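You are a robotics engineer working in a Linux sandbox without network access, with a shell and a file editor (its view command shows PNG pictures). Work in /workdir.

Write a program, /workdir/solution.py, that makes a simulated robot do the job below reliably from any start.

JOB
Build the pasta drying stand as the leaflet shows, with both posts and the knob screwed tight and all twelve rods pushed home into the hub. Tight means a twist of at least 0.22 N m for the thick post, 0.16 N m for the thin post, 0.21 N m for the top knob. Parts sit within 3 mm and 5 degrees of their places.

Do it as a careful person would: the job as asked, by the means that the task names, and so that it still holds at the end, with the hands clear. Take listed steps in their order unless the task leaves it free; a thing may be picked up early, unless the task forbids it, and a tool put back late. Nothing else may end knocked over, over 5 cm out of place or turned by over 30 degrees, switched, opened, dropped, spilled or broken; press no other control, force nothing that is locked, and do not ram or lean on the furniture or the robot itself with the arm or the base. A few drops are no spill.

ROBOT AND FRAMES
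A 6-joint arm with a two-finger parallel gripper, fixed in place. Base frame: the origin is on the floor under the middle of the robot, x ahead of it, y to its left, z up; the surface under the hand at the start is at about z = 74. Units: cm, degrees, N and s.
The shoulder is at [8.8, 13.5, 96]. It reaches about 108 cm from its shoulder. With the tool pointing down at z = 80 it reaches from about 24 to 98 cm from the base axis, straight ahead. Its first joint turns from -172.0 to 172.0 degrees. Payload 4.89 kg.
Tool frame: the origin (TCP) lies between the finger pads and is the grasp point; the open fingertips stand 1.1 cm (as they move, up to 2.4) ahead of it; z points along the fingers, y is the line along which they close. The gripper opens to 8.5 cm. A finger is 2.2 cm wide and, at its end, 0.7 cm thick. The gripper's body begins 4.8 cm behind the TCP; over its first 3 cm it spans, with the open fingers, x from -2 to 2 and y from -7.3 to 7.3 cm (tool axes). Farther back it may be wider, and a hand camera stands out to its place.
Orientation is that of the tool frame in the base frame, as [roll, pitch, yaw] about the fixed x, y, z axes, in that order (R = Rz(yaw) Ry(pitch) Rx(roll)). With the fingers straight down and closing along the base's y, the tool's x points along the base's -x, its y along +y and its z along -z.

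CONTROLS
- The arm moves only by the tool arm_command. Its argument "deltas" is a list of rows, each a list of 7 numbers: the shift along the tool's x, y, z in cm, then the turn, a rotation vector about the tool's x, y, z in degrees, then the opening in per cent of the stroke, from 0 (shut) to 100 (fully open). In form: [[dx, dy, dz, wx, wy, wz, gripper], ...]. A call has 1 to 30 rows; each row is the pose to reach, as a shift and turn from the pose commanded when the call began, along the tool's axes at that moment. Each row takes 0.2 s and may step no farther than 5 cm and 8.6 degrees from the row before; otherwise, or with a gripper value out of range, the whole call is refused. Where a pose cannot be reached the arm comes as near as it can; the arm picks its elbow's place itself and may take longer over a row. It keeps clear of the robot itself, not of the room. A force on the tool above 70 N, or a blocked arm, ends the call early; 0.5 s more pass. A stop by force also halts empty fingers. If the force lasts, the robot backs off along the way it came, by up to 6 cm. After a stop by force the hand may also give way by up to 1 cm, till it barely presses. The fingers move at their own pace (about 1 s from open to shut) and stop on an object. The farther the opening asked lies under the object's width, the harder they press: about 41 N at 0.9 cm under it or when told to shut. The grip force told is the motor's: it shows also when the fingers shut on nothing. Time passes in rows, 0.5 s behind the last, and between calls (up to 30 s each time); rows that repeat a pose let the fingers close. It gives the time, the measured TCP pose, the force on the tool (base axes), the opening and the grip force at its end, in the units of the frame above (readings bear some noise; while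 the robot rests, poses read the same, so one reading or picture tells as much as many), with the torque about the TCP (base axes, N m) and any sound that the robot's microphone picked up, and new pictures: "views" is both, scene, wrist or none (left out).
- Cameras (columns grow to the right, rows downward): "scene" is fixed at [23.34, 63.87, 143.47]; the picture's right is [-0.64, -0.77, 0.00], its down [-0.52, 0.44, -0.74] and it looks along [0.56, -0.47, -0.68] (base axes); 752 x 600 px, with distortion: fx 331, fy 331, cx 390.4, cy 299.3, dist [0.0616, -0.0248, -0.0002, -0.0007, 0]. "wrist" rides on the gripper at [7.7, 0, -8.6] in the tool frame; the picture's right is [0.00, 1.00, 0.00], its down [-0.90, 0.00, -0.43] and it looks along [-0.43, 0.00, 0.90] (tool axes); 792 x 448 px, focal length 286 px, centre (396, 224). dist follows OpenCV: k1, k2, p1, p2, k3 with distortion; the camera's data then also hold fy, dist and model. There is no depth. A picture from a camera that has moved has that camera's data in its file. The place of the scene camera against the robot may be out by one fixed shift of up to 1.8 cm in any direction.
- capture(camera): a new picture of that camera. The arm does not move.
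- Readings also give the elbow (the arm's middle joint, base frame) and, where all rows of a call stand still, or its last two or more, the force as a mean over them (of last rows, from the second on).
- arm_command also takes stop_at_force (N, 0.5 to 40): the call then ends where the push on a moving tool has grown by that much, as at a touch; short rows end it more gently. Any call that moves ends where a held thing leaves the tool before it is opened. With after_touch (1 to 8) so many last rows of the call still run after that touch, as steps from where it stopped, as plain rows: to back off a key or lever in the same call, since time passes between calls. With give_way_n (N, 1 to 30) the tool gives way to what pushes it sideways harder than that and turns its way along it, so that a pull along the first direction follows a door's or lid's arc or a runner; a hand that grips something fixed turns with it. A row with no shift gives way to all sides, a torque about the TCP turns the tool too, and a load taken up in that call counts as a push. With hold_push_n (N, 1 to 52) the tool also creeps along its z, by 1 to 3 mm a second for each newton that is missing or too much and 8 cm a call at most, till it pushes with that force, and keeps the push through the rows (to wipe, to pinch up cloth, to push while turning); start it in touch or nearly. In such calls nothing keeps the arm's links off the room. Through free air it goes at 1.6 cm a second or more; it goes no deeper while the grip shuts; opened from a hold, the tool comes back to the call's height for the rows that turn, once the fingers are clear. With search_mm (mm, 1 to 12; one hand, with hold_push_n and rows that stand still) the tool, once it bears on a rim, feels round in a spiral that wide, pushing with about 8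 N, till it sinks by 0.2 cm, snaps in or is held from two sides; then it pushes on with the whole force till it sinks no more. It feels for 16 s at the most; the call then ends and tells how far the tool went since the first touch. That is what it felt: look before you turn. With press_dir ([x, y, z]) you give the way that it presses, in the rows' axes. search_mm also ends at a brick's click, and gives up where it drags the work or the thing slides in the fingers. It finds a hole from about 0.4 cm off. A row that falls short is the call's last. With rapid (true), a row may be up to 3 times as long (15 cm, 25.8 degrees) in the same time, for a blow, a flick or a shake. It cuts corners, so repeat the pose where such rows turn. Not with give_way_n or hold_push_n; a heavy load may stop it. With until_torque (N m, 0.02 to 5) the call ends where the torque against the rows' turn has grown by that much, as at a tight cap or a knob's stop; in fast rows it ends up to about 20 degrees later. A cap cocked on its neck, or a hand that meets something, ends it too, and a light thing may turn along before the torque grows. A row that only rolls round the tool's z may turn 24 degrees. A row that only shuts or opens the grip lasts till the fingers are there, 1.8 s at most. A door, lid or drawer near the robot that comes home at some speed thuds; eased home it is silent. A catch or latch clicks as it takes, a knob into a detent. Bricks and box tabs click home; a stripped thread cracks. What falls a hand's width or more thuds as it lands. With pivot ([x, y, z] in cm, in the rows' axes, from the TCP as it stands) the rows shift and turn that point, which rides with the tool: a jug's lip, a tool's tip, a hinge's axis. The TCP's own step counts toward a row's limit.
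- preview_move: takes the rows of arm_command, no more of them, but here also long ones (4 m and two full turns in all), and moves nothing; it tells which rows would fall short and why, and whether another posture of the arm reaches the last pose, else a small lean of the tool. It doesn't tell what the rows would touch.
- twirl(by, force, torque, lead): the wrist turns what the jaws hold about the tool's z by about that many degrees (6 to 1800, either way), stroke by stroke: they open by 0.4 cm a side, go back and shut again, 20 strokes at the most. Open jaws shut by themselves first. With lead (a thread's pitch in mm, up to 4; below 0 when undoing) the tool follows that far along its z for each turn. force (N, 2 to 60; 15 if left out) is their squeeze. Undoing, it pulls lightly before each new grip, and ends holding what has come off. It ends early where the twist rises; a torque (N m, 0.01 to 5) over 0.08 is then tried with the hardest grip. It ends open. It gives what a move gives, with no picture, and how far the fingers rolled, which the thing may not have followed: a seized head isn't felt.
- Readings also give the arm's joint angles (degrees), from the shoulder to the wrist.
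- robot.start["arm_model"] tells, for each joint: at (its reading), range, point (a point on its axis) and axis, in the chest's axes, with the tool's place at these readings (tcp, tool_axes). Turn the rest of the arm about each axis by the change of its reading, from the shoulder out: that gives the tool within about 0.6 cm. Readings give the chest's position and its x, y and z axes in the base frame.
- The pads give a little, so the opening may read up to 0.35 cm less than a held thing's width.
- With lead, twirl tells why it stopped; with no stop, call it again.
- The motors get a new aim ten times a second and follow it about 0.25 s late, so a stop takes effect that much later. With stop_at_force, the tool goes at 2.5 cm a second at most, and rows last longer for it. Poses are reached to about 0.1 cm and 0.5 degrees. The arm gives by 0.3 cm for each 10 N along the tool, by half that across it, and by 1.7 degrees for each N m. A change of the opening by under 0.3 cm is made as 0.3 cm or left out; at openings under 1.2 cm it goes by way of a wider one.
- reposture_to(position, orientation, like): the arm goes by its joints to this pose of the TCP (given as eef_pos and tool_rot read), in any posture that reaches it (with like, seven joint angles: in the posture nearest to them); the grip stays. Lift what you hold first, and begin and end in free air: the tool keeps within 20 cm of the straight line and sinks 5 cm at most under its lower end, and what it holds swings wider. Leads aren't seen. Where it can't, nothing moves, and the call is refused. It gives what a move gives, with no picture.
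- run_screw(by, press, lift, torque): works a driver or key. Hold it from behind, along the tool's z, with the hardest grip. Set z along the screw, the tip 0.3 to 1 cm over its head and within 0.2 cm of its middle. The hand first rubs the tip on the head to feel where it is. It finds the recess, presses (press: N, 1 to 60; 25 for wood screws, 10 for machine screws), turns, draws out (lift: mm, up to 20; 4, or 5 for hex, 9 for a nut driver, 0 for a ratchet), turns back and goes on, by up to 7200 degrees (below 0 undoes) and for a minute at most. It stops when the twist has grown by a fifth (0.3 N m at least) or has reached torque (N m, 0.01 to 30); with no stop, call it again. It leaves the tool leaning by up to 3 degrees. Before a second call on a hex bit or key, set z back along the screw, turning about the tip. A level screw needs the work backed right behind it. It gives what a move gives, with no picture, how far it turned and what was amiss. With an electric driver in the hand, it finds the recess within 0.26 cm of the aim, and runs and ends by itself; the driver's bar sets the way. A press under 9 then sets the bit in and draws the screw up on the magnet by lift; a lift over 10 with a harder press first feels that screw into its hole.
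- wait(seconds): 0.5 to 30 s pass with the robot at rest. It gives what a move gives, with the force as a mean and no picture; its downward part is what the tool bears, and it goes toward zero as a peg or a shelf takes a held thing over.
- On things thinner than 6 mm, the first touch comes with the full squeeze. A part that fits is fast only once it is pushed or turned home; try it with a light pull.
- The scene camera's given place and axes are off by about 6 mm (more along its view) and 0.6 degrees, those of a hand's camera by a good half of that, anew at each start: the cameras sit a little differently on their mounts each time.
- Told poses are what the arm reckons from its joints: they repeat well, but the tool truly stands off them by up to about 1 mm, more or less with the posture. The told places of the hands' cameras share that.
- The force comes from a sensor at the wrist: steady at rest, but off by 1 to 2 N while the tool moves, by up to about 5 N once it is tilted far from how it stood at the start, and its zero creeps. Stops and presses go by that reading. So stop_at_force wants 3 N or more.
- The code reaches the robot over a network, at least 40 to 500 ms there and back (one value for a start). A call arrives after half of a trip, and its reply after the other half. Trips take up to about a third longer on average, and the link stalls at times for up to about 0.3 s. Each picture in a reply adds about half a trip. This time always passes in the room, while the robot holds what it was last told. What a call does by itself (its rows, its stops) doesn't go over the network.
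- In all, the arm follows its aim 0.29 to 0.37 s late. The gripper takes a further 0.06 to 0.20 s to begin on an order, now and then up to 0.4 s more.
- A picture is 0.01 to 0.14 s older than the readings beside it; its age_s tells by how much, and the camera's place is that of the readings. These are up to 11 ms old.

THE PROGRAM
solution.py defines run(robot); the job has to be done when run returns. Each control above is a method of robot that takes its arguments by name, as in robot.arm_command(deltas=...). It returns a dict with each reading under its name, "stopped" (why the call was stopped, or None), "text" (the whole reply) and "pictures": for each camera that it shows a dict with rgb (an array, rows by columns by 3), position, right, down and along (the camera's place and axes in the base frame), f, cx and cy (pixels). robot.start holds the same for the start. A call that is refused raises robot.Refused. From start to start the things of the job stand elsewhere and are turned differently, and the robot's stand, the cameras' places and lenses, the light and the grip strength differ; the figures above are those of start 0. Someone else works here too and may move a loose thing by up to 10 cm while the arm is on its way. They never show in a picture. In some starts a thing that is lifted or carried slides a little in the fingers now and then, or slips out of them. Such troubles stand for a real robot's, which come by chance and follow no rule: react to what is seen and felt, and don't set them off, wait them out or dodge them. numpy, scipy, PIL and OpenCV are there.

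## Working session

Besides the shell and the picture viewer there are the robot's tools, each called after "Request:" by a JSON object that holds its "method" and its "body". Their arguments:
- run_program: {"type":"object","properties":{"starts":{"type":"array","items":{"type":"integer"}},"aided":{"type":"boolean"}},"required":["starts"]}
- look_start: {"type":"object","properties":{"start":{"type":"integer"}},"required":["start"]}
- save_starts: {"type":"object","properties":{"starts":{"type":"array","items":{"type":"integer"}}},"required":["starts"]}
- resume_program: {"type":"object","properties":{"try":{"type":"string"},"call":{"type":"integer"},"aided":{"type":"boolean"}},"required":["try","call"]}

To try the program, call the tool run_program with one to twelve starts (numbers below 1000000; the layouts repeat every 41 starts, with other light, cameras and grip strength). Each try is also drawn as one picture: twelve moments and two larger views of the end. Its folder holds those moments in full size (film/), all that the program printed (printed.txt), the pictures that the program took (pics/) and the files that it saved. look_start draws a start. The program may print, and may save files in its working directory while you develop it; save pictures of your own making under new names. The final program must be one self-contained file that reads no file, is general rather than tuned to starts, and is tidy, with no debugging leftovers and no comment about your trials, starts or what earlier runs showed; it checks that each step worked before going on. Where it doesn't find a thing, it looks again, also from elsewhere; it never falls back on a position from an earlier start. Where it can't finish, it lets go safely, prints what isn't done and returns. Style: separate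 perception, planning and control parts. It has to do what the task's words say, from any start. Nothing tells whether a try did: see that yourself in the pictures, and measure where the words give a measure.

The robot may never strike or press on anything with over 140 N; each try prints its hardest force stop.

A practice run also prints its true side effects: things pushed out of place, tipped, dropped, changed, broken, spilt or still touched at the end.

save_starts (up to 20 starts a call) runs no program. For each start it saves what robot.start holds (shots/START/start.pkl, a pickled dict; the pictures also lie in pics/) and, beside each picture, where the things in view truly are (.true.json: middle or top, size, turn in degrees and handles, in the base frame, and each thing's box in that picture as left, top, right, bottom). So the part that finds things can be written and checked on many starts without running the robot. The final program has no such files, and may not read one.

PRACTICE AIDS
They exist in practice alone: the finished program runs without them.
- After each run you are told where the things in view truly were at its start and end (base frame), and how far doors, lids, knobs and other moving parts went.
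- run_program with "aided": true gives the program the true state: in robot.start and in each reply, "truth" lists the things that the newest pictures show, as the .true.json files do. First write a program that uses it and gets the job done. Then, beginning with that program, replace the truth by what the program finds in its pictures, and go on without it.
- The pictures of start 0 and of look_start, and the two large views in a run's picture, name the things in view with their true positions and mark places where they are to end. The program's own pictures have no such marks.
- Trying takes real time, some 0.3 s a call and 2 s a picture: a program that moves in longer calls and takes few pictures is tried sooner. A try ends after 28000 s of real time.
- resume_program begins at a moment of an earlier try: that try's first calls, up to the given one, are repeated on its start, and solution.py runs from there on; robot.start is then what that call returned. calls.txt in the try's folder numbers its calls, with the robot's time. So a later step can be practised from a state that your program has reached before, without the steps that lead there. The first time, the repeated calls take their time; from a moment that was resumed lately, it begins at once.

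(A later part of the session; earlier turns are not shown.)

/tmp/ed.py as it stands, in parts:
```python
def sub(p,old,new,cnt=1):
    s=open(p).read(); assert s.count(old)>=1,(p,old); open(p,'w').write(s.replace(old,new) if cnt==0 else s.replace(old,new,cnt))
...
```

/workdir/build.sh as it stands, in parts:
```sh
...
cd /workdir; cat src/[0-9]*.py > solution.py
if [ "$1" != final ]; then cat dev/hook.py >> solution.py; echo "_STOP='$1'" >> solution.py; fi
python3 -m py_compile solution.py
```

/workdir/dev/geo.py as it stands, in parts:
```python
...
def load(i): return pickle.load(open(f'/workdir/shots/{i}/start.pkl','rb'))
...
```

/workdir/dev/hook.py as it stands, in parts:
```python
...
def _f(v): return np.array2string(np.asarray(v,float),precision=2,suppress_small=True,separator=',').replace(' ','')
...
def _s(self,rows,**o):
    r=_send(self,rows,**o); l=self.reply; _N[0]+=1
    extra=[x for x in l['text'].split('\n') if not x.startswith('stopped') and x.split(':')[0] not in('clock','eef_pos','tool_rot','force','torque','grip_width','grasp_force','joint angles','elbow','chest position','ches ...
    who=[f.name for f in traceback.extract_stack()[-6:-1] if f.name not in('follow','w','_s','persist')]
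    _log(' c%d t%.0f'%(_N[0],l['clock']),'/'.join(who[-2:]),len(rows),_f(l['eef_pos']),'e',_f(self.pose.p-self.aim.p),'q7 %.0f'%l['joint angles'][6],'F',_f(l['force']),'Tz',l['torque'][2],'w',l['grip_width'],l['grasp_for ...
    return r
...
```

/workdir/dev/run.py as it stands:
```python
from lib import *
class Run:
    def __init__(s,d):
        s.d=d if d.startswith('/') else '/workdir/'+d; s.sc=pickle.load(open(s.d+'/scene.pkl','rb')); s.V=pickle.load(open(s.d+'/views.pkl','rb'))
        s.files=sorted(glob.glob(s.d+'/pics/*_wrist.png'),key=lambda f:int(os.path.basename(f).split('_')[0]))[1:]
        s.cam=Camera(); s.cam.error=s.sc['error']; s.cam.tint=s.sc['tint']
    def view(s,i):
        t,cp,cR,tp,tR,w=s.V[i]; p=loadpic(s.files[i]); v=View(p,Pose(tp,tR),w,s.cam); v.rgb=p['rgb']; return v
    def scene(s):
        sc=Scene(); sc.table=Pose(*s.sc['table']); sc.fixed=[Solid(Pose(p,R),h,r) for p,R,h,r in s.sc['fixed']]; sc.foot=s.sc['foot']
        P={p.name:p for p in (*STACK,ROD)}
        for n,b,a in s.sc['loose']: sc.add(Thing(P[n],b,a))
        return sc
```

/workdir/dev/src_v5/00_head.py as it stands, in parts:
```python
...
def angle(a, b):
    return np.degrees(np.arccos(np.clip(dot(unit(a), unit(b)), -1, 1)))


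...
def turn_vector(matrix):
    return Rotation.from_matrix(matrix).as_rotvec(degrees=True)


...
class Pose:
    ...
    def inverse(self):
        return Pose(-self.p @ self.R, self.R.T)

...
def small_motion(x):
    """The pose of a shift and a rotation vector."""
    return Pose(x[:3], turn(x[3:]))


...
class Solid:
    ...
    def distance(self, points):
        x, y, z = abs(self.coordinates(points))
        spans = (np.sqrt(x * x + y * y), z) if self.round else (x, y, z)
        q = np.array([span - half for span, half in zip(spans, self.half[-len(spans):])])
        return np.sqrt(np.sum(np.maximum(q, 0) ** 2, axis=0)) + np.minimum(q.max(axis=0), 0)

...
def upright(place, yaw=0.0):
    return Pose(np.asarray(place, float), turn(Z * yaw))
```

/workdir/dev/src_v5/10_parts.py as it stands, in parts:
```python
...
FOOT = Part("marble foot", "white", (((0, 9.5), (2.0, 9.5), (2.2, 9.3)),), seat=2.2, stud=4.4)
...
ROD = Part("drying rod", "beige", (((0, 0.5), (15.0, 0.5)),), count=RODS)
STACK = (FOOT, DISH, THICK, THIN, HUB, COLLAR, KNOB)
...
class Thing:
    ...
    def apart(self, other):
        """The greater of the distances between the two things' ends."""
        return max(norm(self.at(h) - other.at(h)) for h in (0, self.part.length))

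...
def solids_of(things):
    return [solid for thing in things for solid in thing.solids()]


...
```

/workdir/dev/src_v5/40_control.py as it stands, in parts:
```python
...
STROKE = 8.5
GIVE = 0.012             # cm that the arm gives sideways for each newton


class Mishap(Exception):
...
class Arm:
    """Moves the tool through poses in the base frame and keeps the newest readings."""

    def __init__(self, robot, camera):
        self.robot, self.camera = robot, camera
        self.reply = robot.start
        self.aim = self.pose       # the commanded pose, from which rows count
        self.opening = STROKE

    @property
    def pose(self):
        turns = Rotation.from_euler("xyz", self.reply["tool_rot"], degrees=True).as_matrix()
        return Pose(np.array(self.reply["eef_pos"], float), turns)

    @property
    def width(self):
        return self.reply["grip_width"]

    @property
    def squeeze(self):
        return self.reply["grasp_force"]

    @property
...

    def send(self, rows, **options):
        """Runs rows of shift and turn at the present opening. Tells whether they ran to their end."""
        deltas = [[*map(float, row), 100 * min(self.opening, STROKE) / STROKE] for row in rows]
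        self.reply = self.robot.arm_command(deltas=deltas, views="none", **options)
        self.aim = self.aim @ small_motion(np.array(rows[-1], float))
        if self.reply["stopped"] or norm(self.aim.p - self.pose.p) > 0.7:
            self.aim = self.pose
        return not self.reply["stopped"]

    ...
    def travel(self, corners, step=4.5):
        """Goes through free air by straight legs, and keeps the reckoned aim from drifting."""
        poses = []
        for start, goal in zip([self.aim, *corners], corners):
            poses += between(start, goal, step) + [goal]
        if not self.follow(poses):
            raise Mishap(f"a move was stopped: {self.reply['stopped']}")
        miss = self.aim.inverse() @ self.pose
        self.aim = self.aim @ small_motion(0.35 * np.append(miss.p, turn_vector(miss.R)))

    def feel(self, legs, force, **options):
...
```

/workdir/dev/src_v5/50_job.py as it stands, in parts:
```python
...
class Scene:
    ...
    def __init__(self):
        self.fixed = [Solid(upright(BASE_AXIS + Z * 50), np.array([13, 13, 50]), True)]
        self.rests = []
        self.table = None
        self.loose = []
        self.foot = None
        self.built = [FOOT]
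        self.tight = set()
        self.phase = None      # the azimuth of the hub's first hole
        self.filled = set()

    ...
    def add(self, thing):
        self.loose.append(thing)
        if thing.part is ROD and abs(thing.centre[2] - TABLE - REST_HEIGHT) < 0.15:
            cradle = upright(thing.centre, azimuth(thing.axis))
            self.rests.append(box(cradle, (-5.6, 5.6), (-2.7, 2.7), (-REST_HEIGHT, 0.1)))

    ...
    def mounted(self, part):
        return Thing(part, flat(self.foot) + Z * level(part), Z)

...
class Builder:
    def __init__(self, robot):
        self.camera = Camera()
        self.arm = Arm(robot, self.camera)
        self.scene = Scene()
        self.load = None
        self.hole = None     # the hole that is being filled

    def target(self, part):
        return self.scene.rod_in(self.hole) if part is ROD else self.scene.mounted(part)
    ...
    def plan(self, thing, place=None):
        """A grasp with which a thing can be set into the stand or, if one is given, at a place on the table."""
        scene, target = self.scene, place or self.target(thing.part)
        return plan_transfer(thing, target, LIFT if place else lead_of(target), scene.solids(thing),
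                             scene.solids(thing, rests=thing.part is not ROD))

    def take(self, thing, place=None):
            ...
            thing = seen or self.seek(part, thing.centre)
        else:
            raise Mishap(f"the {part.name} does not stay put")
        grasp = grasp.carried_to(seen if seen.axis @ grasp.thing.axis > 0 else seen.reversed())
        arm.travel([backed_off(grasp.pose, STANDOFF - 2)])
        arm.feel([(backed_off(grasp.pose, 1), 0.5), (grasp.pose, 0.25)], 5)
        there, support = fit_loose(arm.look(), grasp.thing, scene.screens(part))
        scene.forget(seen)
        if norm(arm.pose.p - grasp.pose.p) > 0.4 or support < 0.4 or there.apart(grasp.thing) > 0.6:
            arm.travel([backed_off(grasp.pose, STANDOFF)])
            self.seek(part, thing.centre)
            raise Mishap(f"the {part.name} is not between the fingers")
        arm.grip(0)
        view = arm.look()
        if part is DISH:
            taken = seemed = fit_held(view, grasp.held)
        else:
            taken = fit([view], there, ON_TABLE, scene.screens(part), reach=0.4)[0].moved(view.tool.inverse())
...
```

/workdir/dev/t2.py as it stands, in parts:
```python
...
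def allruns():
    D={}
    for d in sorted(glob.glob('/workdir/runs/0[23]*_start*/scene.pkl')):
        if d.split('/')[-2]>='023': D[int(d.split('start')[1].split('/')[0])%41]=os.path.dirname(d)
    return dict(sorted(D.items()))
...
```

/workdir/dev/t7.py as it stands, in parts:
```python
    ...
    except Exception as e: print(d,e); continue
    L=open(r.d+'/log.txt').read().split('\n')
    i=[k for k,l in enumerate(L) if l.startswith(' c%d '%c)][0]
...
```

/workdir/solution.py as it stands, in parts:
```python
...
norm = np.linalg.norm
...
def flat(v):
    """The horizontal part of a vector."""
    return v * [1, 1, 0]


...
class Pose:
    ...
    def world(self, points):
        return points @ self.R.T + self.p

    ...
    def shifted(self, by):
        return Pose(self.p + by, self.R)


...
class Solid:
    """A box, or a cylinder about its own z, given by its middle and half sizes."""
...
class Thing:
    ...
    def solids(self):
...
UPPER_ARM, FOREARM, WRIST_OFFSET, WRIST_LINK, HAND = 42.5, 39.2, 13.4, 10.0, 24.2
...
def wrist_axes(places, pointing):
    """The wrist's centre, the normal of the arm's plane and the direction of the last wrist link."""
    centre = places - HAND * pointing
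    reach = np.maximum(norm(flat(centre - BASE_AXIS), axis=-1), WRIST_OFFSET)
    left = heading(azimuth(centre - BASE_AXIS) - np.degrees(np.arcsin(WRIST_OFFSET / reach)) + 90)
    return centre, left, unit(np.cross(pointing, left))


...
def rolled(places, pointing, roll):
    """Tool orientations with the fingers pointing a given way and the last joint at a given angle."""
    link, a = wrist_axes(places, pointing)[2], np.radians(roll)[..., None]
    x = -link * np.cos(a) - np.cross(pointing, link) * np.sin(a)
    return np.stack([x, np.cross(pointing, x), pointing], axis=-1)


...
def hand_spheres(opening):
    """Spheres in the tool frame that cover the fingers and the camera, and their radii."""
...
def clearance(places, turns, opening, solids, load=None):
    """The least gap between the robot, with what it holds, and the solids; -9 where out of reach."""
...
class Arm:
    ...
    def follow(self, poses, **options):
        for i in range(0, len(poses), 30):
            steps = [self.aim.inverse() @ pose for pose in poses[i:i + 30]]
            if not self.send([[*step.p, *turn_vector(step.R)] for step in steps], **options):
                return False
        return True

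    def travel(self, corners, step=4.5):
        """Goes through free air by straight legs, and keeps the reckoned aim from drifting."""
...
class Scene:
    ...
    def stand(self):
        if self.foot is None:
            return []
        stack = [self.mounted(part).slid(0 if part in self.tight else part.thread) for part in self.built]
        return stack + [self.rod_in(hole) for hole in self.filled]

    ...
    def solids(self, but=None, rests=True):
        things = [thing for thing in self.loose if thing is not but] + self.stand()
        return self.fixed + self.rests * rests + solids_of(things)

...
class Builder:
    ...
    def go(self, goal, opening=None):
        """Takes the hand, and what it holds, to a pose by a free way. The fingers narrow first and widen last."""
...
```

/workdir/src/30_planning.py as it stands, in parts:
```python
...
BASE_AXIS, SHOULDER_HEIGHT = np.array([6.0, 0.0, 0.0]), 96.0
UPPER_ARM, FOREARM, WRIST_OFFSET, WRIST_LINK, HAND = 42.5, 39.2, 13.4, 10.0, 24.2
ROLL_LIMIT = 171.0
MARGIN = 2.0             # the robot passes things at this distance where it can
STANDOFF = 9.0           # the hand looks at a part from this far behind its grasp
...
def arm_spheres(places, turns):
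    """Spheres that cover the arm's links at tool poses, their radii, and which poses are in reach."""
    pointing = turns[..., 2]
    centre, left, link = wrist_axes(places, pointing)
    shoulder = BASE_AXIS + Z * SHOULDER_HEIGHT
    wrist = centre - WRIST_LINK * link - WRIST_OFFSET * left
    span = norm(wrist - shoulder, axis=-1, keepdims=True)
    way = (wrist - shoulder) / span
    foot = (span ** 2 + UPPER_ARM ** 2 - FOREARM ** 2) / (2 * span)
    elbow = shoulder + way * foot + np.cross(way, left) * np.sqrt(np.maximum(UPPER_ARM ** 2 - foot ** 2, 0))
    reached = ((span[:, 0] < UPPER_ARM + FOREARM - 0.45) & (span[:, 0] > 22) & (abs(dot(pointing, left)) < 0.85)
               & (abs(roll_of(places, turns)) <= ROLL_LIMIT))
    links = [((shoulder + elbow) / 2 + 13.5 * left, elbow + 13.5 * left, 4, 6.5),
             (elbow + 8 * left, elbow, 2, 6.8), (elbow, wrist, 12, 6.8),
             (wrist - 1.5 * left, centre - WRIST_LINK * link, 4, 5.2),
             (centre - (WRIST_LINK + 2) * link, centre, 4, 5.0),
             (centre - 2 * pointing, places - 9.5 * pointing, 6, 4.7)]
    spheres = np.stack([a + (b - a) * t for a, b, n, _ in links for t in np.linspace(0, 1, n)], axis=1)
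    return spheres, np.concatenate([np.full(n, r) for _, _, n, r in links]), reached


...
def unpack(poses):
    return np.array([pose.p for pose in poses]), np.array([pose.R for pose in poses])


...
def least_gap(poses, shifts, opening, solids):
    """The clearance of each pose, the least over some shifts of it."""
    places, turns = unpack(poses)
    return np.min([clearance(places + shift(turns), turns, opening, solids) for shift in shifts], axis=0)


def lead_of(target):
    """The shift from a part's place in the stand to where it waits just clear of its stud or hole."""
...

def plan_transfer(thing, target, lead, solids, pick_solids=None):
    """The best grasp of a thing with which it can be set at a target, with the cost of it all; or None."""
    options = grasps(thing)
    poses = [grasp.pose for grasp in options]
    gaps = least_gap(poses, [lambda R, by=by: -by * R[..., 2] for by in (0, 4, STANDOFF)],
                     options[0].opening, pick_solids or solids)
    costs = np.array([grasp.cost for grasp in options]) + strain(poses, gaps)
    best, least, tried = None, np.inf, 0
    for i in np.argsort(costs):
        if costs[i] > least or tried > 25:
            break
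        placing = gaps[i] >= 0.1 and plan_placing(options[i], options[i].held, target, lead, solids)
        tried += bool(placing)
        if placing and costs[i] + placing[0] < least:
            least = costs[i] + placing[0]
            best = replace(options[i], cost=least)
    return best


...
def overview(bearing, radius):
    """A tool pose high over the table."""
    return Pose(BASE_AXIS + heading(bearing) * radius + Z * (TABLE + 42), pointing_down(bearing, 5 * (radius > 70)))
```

```bash
cd /workdir/dev; cat > t10.py <<'E'
from run import *
import re
names=['upper']*4+['elbow']*2+['fore']*12+['w1']*4+['w2']*4+['hand']*6
res={n:[] for n in set(names)}
P={p.name:p for p in STACK}
for d in sorted(glob.glob('/workdir/runs/0[23]*_start*')):
    try: r=Run(d); sc=r.scene(); L=open(d+'/log.txt').read().split('\n')
    except Exception: continue
    if sc.foot is None: continue
    built=[FOOT]; lean=False; cur=None
    for l in L:
        if l.startswith(' c') and not l.startswith(' cal'): lean='leant' in l
        m=re.match(r'>> put_on (.*)',l)
        if m: cur=P[m[1].strip()]; built=list(STACK[:STACK.index(cur)])
        if l.startswith('>> measure_holes'): built=list(STACK)
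        if l.startswith(' look') and cur and not lean:
            i=int(l.split()[1])
            if i>=len(r.V): break
            t,cp,cR,tp,tR,w=r.V[i]
            sph,rad,ok=arm_spheres(tp[None],tR[None])
            sol=solids_of(sc.mounted(p) for p in built)
            for kind,S in (('stand',sol),('leaflet',sc.fixed[2:])):
                g=np.min([s.distance(sph[0]) for s in S],axis=0)
                for n in res: res[n].append((round(min(x for x,k in zip(g,names) if k==n),1),kind,d.split('/')[-1],i))
for n in res:
    seen=set(); out=[]
    for x in sorted(res[n]):
        key=(x[0],x[2].split('_')[1])
        if key not in seen: seen.add(key); out.append(x)
    print(n,[(float(a),b[0],c,d) for a,b,c,d in out[:9]])
E
python3 t10.py
```

```text
w2 [(5.8, 's', '023_start7', 36), (6.8, 's', '023_start1', 36), (6.8, 's', '033_start22', 50), (6.9, 's', '033_start37', 47), (6.9, 's', '035_start22', 65), (7.0, 's', '035_start37', 47), (7.1, 's', '034_start37', 47), (7.3, 's', '023_start8', 36), (7.8, 's', '035_start38', 41)]
hand [(7.2, 'l', '030_start17', 18), (7.4, 's', '023_start8', 50), (7.7, 'l', '030_start17', 17), (7.8, 'l', '033_start17', 22), (8.2, 'l', '033_start11', 14), (8.4, 'l', '030_start11', 12), (8.4, 's', '023_start20', 17), (8.5, 's', '023_start20', 18), (8.5, 's', '030_start15', 52)]
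w1 [(5.1, 's', '035_start37', 59), (5.4, 's', '034_start13', 72), (5.4, 's', '035_start37', 55), (5.5, 's', '033_start37', 55), (5.8, 's', '034_start19', 59), (5.9, 's', '023_start7', 36), (5.9, 's', '023_start8', 66), (5.9, 's', '033_start22', 50), (5.9, 's', '034_start30', 55)]
upper [(14.4, 's', '023_start8', 43), (14.5, 's', '023_start8', 44), (17.2, 's', '030_start21', 48), (17.3, 's', '030_start21', 47), (19.8, 's', '034_start30', 41), (20.0, 's', '033_start15', 44), (20.1, 's', '030_start15', 42), (20.7, 's', '033_start13', 52), (20.9, 's', '030_start21', 41)]
elbow [(8.7, 's', '030_start21', 48), (8.8, 's', '030_start21', 47), (12.8, 's', '023_start8', 43), (12.9, 's', '023_start8', 44), (14.2, 's', '030_start21', 41), (14.5, 's', '033_start15', 44), (14.5, 's', '034_start13', 60), (14.6, 's', '030_start15', 42), (14.6, 's', '033_start13', 52)]
fore [(5.2, 's', '023_start8', 43), (5.5, 's', '035_start15', 56), (5.7, 's', '035_start35', 67), (5.8, 's', '035_start37', 59), (5.9, 's', '033_start15', 52), (6.0, 's', '033_start15', 53), (6.0, 's', '033_start22', 50), (6.0, 's', '035_start35', 59), (6.1, 's', '030_start15', 50)]
```

```bash
cd /workdir; grep -n -B6 -m1 ">> take drying" runs/035_start2/log.txt | cut -c1-160; awk '/>> take drying/{exit} /^ c[0-9]/||/^ look/{n++} END{print n}' runs/035_start2/log.txt
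cat src/[0-9]*.py > solution.py; cat >> solution.py <<'E'

def run(robot):
    import pickle
    b=Builder(robot); arm=b.arm; sc=b.scene
    d=pickle.load(open('/workdir/runs/035_start2/scene.pkl','rb')) if False else SC
    sc.table=Pose(*map(np.array,d['table'])); sc.fixed=[Solid(Pose(np.array(p),np.array(R)),np.array(h),r) for p,R,h,r in d['fixed']]; sc.foot=np.array(d['foot'])
    sc.built=list(STACK); sc.tight=set(STACK); arm.opening=arm.width
    knob=flat(sc.foot)+Z*100.5
    def pts(pose):
        c,left,link=wrist_axes(pose.p,pose.R[:,2]); w=c-WRIST_LINK*link-WRIST_OFFSET*left
        e=arm_spheres(pose.p[None],pose.R[None])[0][0,5]
        return dict(f6=e+(w-e)*0.75,f8=e+(w-e)*0.88,f10=w,w1a=w+left*6.5,w1b=w+left*13.4,w2=c-5*link),left,link
    for name in ('f6','f8','f10','w1a','w1b','w2'):
        line=name
        for az,el in [(0,-90)]+[(a,-35) for a in range(0,360,45)]:
            def at(dist):
                p=knob.copy()
                for _ in range(25):
                    pose=Pose(p,rolled(p,-Z,np.array(0.)))
                    P,left,link=pts(pose); dd=(np.cos(np.radians(el))*(link*np.cos(np.radians(az))+left*np.sin(np.radians(az)))+Z*np.sin(np.radians(el)))
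                    p=p+0.8*(knob-(P[name]+dd*(dist+1.55)))
                return pose
            far=at(8.3); sol=sc.solids()
            hand=far.world(hand_spheres(arm.width)[0])
            if far.p[2]<80 or min(s.distance(hand).min() for s in sol)<5 or clearance(far.p[None],far.R[None],arm.width,sol)[0]<-1.5:
                line+=' | %d/%d skip'%(az,el); continue
            try: b.go(far.shifted(Z*5)); arm.travel([far],1)
            except Mishap as e: line+=' | %d/%d nogo'%(az,el); continue
            hit=None
            for dist in np.arange(7.8,3.9,-0.25):
                if 'leant' in arm.reply['text']: break
                arm.follow([at(dist)]*2)
            S=arm_spheres(arm.pose.p[None],arm.pose.R[None])[0][0]
            g=np.min([s.distance(S) for s in solids_of(sc.stand()[:-1])]+[norm(S-knob,axis=1)-1.55],axis=0)
            t=[x for x in arm.reply['text'].split('\n') if 'leant' in x]
            line+=' | %d/%d f%.1f w1 %.1f w2 %.1f %s'%(az,el,g[6:18].min(),g[18:22].min(),g[22:26].min(),(t[0].split()[1][:5]+t[0].split()[-2]) if t else 'none')
            arm.travel([far,far.shifted(Z*5)],1)
        print(line)
E
python3 - <<'E'
import pickle,numpy as np
d=pickle.load(open('/workdir/runs/035_start2/scene.pkl','rb'))
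SC=dict(table=[x.tolist() for x in d['table']],fixed=[(p.tolist(),R.tolist(),np.array(h).tolist(),r) for p,R,h,r in d['fixed']],foot=d['foot'].tolist())
open('/workdir/solution.py','a').write('SC=%r\n'%SC)
E
python3 -m py_compile solution.py
```

```text
371- c204 t542 go/travel 7 [57.51,-14.82,106.51] e [-0.06,-0.03,0.01] q7 -17 F [1.,0.1,-0.3] Tz 0.0 w 8.49 0.1  
372- look 49
373- c205 t544 go/travel 7 [57.87,-18.36,106.45] e [0.06,-0.02,-0.05] q7 -68 F [0.9,0.,-1.2] Tz 0.04 w 8.49 0.1  
374- look 50
375-  fit measure_holes rod hub [62.48,-16.22,95.3] d [-0.09,0.,0.] ang 0.0 sup 0.64
376-  phase -13.28 [62.48,-16.22,74.]
377:>> take drying rod 
256
```

Request:
{"method": "resume_program", "body": {"try": "runs/035_start2", "call": 256}}

```text
start 2: the program ran to its end; ended at 765 s after 147 calls; force stops 0; side effects: none; picture: runs/037_start2/film.png
truly, at the start (base frame, cm): marble foot middle [62.5, -16.2, 76.2], turned -57.0 degrees; flour dish middle [102.1, -8.3, 75.2], turned -69.0 degrees; rod hub middle [44.2, -63.4, 75.8], turned -81.0 degrees; brass collar middle [56.9, -45.8, 74.5], turned 18.0 degrees; drying rod middle [81.6, 15.5, 76.1], turned -20.0 degrees; drying rod middle [80.5, 12.5, 76.1], turned -20.0 degrees; drying rod middle [79.4, 9.5, 76.1], turned -20.0 degrees; drying rod middle [78.3, 6.5, 76.1], turned -20.0 degrees; drying rod middle [77.2, 3.5, 76.1], turned -20.0 degrees; drying rod middle [76.1, 0.5, 76.1], turned -20.0 degrees; drying rod middle [35.6, -42.2, 76.1], turned -74.0 degrees; drying rod middle [32.5, -43.1, 76.1], turned -74.0 degrees; drying rod middle [29.5, -43.9, 76.1], turned -74.0 degrees; drying rod middle [26.4, -44.8, 76.1], turned -74.0 degrees; drying rod middle [23.3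, -45.7, 76.1], turned -74.0 degrees; drying rod middle [20.3, -46.6, 76.1], turned -74.0 degrees
truly, at the end (base frame, cm): marble foot middle [62.5, -16.2, 76.2], turned -57.0 degrees; flour dish middle [62.4, -16.2, 77.4], turned -85.0 degrees; rod hub middle [62.4, -16.2, 95.9], turned -43.0 degrees; brass collar middle [62.4, -16.3, 98.2], turned 47.0 degrees; drying rod middle [81.6, 15.5, 76.1], turned -20.0 degrees; drying rod middle [80.5, 12.5, 76.1], turned -20.0 degrees; drying rod middle [79.4, 9.5, 76.1], turned -20.0 degrees; drying rod middle [78.3, 6.5, 76.1], turned -20.0 degrees; drying rod middle [77.2, 3.5, 76.1], turned -20.0 degrees; drying rod middle [76.1, 0.5, 76.1], turned -20.0 degrees; drying rod middle [20.3, -46.6, 76.1], turned -74.0 degrees; thick post middle [62.5, -16.2, 82.0], turned 116.0 degrees; thin post middle [62.5, -16.2, 93.0], turned -106.0 degrees; top knob middle [62.5, -16.2, 100.4], turned -96.0 degrees; rod rest middle [78.8, 8.0, 75.1], turned -110.0 degrees; leaflet middle [88.8, -46.7, 87.3], turned -137.0 degrees
f6 | 0/-90 f6.2 w1 8.1 w2 12.8 forea16 | 0/-35 skip | 45/-35 skip | 90/-35 skip | 135/-35 skip | 180/-35 skip | 225/-35 skip | 270/-35 skip | 315/-35 skip
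f8 | 0/-90 f6.1 w1 6.2 w2 13.6 forea5 | 0/-35 skip | 45/-35 skip | 90/-35 skip | 135/-35 skip | 180/-35 f5.8 w1 9.0 w2 12.9 forea19 | 225/-35 skip | 270/-35 skip | 315/-35 skip
f10 | 0/-90 f6.5 w1 6.6 w2 14.3 forea13 | 0/-35 skip | 45/-35 skip | 90/-35 skip | 135/-35 f6.6 w1 5.2 w2 8.7 forea7 | 180/-35 f6.1 w1 7.1 w2 12.9 forea5 | 225/-35 f6.1 w1 5.4 w2 15.5 forea6 | 270/-35 f5.6 w1 4.5 w2 16.6 forea6 | 315/-35 f6.3 w1 5.6 w2 15.6 forea6
w1a | 0/-90 skip | 0/-35 skip | 45/-35 skip | 90/-35 skip | 135/-35 skip | 180/-35 f7.0 w1 4.4 w2 6.5 none | 225/-35 f6.3 w1 6.7 w2 12.5 forea13 | 270/-35 skip | 315/-35 skip
w1b | 0/-90 skip | 0/-35 skip | 45/-35 skip | 90/-35 skip | 135/-35 f14.9 w1 5.1 w2 4.2 forea17 | 180/-35 f13.1 w1 6.2 w2 4.7 forea24 | 225/-35 f9.5 w1 4.5 w2 4.7 forea11 | 270/-35 skip | 315/-35 skip
w2 | 0/-90 skip | 0/-35 skip | 45/-35 skip | 90/-35 skip | 135/-35 skip | 180/-35 skip | 225/-35 skip | 270/-35 skip | 315/-35 skip
```

```bash
cd /workdir; cat dev/ed.py; PYTHONPATH=dev python3 - <<'E'
from ed import *
P='src/30_planning.py'
sub(P,"(elbow, wrist, 12, 6.8)","(elbow, wrist, 14, 6.9)")
sub(P,"(centre - (WRIST_LINK + 2) * link, centre, 4, 5.0)","(centre - (WRIST_LINK + 2) * link, centre, 4, 5.3)")
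sub(P,"ROLL_LIMIT = 171.0\n","""BODY = [Solid(upright(BASE_AXIS + Z * 50), np.array([13, 13, 50]), True),       # the robot's pedestal
        Solid(upright([-11, -15, 90]), np.array([4.5, 4.5, 90]), True)]         # the mast that stands on it
MAST_BEARING = -85.0     # the hand clears the mast up to here at any reach
ROLL_LIMIT = 171.0
""")
sub(P,'''    """A tool pose high over the table."""
''','''    """A tool pose high over the table."""
    bearing = max(bearing, MAST_BEARING)
''')
sub(P,'''def plan_transfer(thing, target, lead, solids, pick_solids=None):
    """The best grasp of a thing with which it can be set at a target, with the cost of it all; or None."""
''','''def plan_transfer(thing, target, lead, solids, pick_solids=None, failed=()):
    """The best grasp of a thing with which it can be set at a target, with the cost of it all; or None.

    Tool poses like those at which a grasp has failed come last.
    """
''')
sub(P,'''    best, least, tried = None, np.inf, 0
    for i in np.argsort(costs):''','''    places, turns = unpack(poses)
    for pose in failed:
        costs += 50 * (norm(places - pose.p, axis=1) < 3) * (angle(turns[..., 2], pose.R[:, 2]) < 13)
    best, least, tried = None, np.inf, 0
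    for i in np.argsort(costs):''')
J='src/50_job.py'
sub(J,"self.fixed = [Solid(upright(BASE_AXIS + Z * 50), np.array([13, 13, 50]), True)]","self.fixed = list(BODY)")
sub(J,"""        self.hole = None     # the hole that is being filled
""","""        self.hole = None     # the hole that is being filled
        self.failed = []     # tool poses that the hand could not get to
""")
sub(J,"scene.solids(thing, rests=thing.part is not ROD))","scene.solids(thing, rests=thing.part is not ROD), self.failed)")
sub(J,'''        if norm(arm.pose.p - grasp.pose.p) > 0.4 or support < 0.4 or there.apart(grasp.thing) > 0.6:
''','''        blocked = arm.leant or norm(arm.pose.p - grasp.pose.p) > 0.4
        if blocked or support < 0.4 or there.apart(grasp.thing) > 0.6:
            self.failed += [grasp.pose] * blocked
''')
C='src/40_control.py'
sub(C,'''    def send(self''','''    @property
    def leant(self):
        """Whether a link of the arm touched something in the last move."""
        return "leant" in self.reply["text"]

    def send(self''')
sub(C,'''        self.aim = self.aim @ small_motion(0.35 * np.append(miss.p, turn_vector(miss.R)))
''','''        miss = np.append(miss.p, turn_vector(miss.R))
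        self.aim = self.aim @ small_motion(miss - 0.65 * np.clip(miss, -SCATTER, SCATTER))
''')
sub(C,'''GIVE = 0.012             # cm that the arm gives sideways for each newton
''','''GIVE = 0.012             # cm that the arm gives sideways for each newton
SCATTER = np.array([0.15, 0.15, 0.15, 0.5, 0.5, 0.5])     # how closely the tool reaches a commanded pose
''')
sub('dev/hook.py',"'q7 %.0f'","'er',_f(turn_vector((self.aim.inverse()@self.pose).R).round(1)),'q7 %.0f'")
E
sed -i 's/self.failed += \[grasp.pose\] \* blocked/self.failed += [grasp.pose] * bool(blocked)/' src/50_job.py; ./build.sh all; cat dev/dry.py; cat dev/summ.py
```

```text
def sub(p,old,new,cnt=1):
    s=open(p).read(); assert s.count(old)>=1,(p,old); open(p,'w').write(s.replace(old,new) if cnt==0 else s.replace(old,new,cnt))
def between(p,a,b,new):
    s=open(p).read(); i=s.index(a); j=s.index(b,i) if b else len(s); open(p,'w').write(s[:i]+new+s[j:])
"""planning-only dry run of the whole job on recorded scenes"""
import sys; from run import *
import lib
G=lib.__dict__
class FakeRobot:
    class Refused(Exception): pass
    start=dict(eef_pos=[55,0,116],tool_rot=[180,0,180],grip_width=8.5)
class FA(Arm):
    def __init__(s): s.robot=FakeRobot; s.aim=overview(-20,55); s.opening=8.5; s.w=8.5; s.rows=0; s.b=None
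    pose=property(lambda s:s.aim); width=property(lambda s:s.b.load.grasp.width if s.b.load else max(s.opening,0)); roll=property(lambda s:float(roll_of(s.aim.p,s.aim.R)))
    def send(s,rows,**o):
        s.rows+=len(rows); s.aim=s.aim@small_motion(np.array(rows[-1],float)); return True
    reply=dict(stopped=None)
    def look(s):
        v=View.__new__(View); v.hand=[]; v.tool=s.aim; return v
STAT={}
for nm in('detour','ramble'):
    def mk(nm,f):
        def w(*a):
            t=time.time(); r=f(*a); k=nm+str(a[2].keywords['near'])+('+' if r else '-'); STAT[k]=STAT.get(k,0)+1; return r
        return w
    G[nm]=mk(nm,G[nm])
def dry(sc,phase,verbose=False):
    b=Builder.__new__(Builder); b.scene=sc; b.arm=a=FA(); a.b=b; b.load=None; b.hole=None; notes=[]
    def take(t,pl=None):
        g=b.plan(t,pl)
        if g is None: raise Stuck('no grasp '+t.part.name)
        if pl: notes.append('shift %s %s>%s c%.0f l%.0f b%.0f'%(t.part.name,t.centre[:2].round(0),pl.centre[:2].round(0),g.cost,-np.degrees(np.arcsin(g.pose.R[2,0])),np.degrees(np.arcsin(g.pose.R[2,1]))))
        elif g.cost>(36 if t.lying else 20): notes.append('%s c%.0f'%(t.part.name,g.cost))
        b.go(backed_off(g.pose,STANDOFF),g.opening); a.aim=g.pose; sc.forget(t); b.load=Load(g,g.held,g.held,1,g.held); a.opening=0
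    b.take=take; pick=b.pick
    def place():
        t=b.target(b.load.now.part); p=b.hover(t,lead_of(t)); a.aim=p; b.release(); return p
    step=''
    try:
        for part in STACK[1:]:
            if part is THICK:
                for q in STACK[2:]:
                    step='handy '+q.name
                    if sc.all(q): b.make_handy(q)
            if not sc.all(part): notes.append('no '+part.name); sc.built.append(part); continue
            step=part.name; b.make_handy(part); pick(sc.all(part)[0]); place(); sc.built.append(part)
            if part.twist:
                step+=' screw'; w=2*part.radius; p=sc.mounted(part).at(part.length+{THICK:.2,THIN:2.1,KNOB:-.6}[part]); st=Pose(p,rolled(p,-Z,np.array(-160.)))
                bf=way_out(st,w+1.4,sc.solids())
                if bf is None: raise Stuck('no way in')
                if abs(bf.p[2]-p[2])<1: notes.append(part.name+' sideways')
                b.go(bf,w+1.4); a.aim=Pose(p,rolled(p,-Z,np.array(np.random.uniform(-46,26)))); sc.tight.add(part)
                if way_out(a.aim,w+1.4,sc.solids()) is None: notes.append('no way out')
                b.draw_back()
            step=part.name+' inspect'; n=len(b.look_closely(sc.mounted(part).centre,18+1.5*part.radius,2,leans=(25,35,10),apart=30))
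            if n<2: notes.append(step+' %d'%n)
        step='holes'; n=len(b.look_closely(sc.mounted(HUB).centre,22,2,leans=(30,40),apart=30)); sc.phase=phase
        if n<2: notes.append(step+' %d'%n)
        for i in range(len(sc.all(ROD))):
            step='rod %d'%i; pick(b.choose_rod()); ld=b.load; p=place(); sc.filled.add(b.hole)
            bank=np.degrees(np.arcsin(p.R[2,1]))
            if abs(bank)>3 or ld.now.axis[0]<0: notes.append('h%d b%.0f%s'%(b.hole,bank,'F'*int(ld.now.axis[0]<0)))
        step='final'; n=len(b.look_closely(sc.mounted(HUB).centre,30,3))
        if n<3: notes.append(step+' %d'%n)
        b.withdraw()
    except (Stuck,Mishap) as e: notes.append('FAILED at %s: %s'%(step,e))
    return notes,a.rows
if __name__=='__main__':
    from t2 import allruns; A=allruns()
    for k in sys.argv[1:]:
        STAT.clear(); t0=time.time(); r=Run(A[int(k)]); n,rows=dry(r.scene(),np.random.uniform(-15,15)); print(k,'%.0fs'%(time.time()-t0),rows,{k:v for k,v in STAT.items() if k[0]=='r'} or '',*n,sep='; ',flush=True)
import sys,re,numpy as np
for d in sys.argv[1:]:
    L=open(d+'/log.txt').read().split('\n'); P={}; n=0; fails=0; sh=[]
    for l in L:
        if l.startswith('  push az'):
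            w=l.split(); n+=1; fails+=w[7]=='False'; P[int(w[2])]=(int(w[4]),int(w[6]))
            if w[7]=='True': sh.append(eval(w[8])[0])
    E=[l.split() for l in L if l.startswith('  rodend')][-12:]
    ex=[float(w[4]) for w in E]; odd=[]
    for w in E:
        k=min(P,key=lambda a:abs((a-int(w[2])+180)%360-180)); b,f=P[k]
        if abs(b)>3 or f<0 or abs(float(w[6]))>0.9: odd.append('b%d%s:y%s'%(b,'F'*(f<0),w[6]))
    tw=[]; 
    for i,l in enumerate(L):
        if l.startswith('>> tighten'): tw.append([])
        if 'tighten/wrench' in l: tw[-1].append(float(re.search(r'Tz (\S+)',l).group(1)))
    t=[l for l in L if l.startswith(' c')][-1].split()[1]
    sl=[float(l.split()[-1]) for l in L if l.startswith('  load')]
    print(d.split('/')[-1],t,'push %d/%d'%(n-fails,n),'short %.2f..%.2f'%(min(sh),max(sh)) if sh else '','ex %.2f..%.2f'%(min(ex),max(ex)) if ex else '','minsup %s'%min(w[10] for w in E) if E else '',*odd,'tw',*['%.2f'%sorted(x[-4:])[-2] for x in tw if x],'slid',*['%.1f'%s for s in sl if s>.3])
    for l in L:
        if l.startswith('!!') and l.split()[1] in('put_on','screw','shift','press_in','insert_rod','check_rods','seek','survey','measure_holes') or l.startswith('>> seek') or l.startswith('>> shift') or l.startswith('>> press') or 'Traceback' in l or 'out of reach' in l or ('stopped' in l and 'travel' in l): print('     ',l[:60] if not l.startswith(' c') else l[:45]+' '+l[l.find(' w ')+12:][:80])
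```

```bash
cd /workdir/dev; sed -i 's/b.hole=None; notes/b.hole=None; b.failed=[]; notes/' dry.py; python3 - <<'E'
s=open('run.py').read()
s=s.replace("; sc.foot=s.sc['foot']","; sc.foot=s.sc['foot']\n        if not sc.fixed[1].round: sc.fixed.insert(1,BODY[1])")
open('run.py','w').write(s)
s=open('summ.py').read()
s=s.replace("or 'out of reach' in l or","or 'out of reach' in l or 'leant' in l or")
open('summ.py','w').write(s)
E
(OMP_NUM_THREADS=1 timeout 560 python3 dry.py $(seq 0 2 38) > /tmp/d0.txt 2>&1 &  OMP_NUM_THREADS=1 timeout 560 python3 dry.py $(seq 1 2 39) > /tmp/d1.txt 2>&1; wait); cat /tmp/d0.txt /tmp/d1.txt | sort -n | cut -c1-330
```

```text
0; 17s; 1093; ; h11 b-23
1; 15s; 1042; ; h11 b0F
2; 14s; 1104; ; h10 b-7; h11 b23
3; 15s; 1083; ; h10 b7
4; 23s; 1071; ; h10 b0F
5; 16s; 1138; 
6; 17s; 1100; ; h10 b23
7; 19s; 1175; ; h10 b23
8; 22s; 1179; ; shift top knob [101. -24.]>[ 22. -73.] c7 l20 b0; h10 b15; h11 b0F
9; 19s; 1113; ; h10 b15
10; 18s; 1084; 
11; 37s; 1125; ; shift thick post [ 77. -45.]>[ 46. -62.] c2 l-0 b0; h10 b0F
12; 21s; 1144; ; h11 b23
13; 33s; 1221; ; shift thick post [ 63. -53.]>[ 70. -43.] c1 l-0 b0; h11 b-23
14; 31s; 1127; ; shift thick post [ 57. -37.]>[ 34. -60.] c2 l-0 b0; h11 b23
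15; 17s; 1192; ; drying rod c37; h10 b15; drying rod c38; h11 b15
16; 18s; 1114; 
17; 18s; 1235; ; shift top knob [103. -19.]>[ 28. -59.] c7 l20 b0; h11 b23
18; 19s; 1091; {'ramble8+': 1}
19; 33s; 1117; ; shift thick post [ 74. -42.]>[ 11. -59.] c0 l-0 b0; h10 b15
20; 33s; 1132; ; shift thick post [ 70. -43.]>[ 57. -14.] c2 l-0 b0; shift brass collar [ 75. -28.]>[ 89. -19.] c0 l-0 b-0; h10 b0F
21; 16s; 1141; ; shift top knob [104. -16.]>[ 65. -30.] c7 l20 b-0; h10 b23
22; 40s; 1197; ; shift thick post [ 69. -50.]>[ 23. -58.] c5 l-11 b0; shift brass collar [ 88. -34.]>[ 58. -36.] c0 l-0 b-0; h11 b23
23; 16s; 1152; 
24; 19s; 1058; ; h11 b-23
25; 37s; 1147; ; shift thick post [ 82. -33.]>[ 61. -12.] c0 l-0 b0; h11 b-23
26; 20s; 1103; ; h10 b23
27; 17s; 1083; ; h10 b-23
28; 27s; 1131; {'ramble8+': 1}; shift brass collar [110.  -9.]>[ 55. -31.] c20 l40 b-0; h11 b23F; h0 b23
29; 14s; 1016; ; h10 b23
30; 44s; 1463; ; shift thick post [ 88. -23.]>[ 27. -53.] c0 l-0 b0; shift brass collar [101. -28.]>[ 50. -72.] c7 l20 b0; shift top knob [ 80. -10.]>[ 77. -41.] c0 l0 b-0; h11 b-7
31; 18s; 1050; 
32; 29s; 1112; {'ramble8+': 1}; top knob sideways; h11 b-38; h10 b-23; h0 b30; h9 b-23; h1 b23; h2 b23; final 1
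33; 38s; 1207; ; shift thick post [ 53. -43.]>[ 20. -58.] c12 l-0 b0; h11 b23
34; 18s; 1108; 
35; 19s; 1152; ; shift brass collar [103.   1.]>[ 58. -31.] c7 l20 b-0; h6 b-7; h5 b-30; h7 b7; h3 b7; h0 b-23
36; 18s; 1086; ; h11 b-15
37; 20s; 1139; ; shift brass collar [103. -28.]>[ 55. -23.] c33 l40 b-0; drying rod c36; h10 b-7; h11 b23
38; 32s; 1134; ; shift thick post [ 64. -67.]>[ 20. -52.] c1 l-0 b0; h11 b-23
39; 27s; 1243; {'ramble8+': 1}; shift brass collar [ 79. -50.]>[ 59. -26.] c0 l-0 b-0; shift top knob [110. -25.]>[ 24. -69.] c42 l-50 b0; h11 b-23
```

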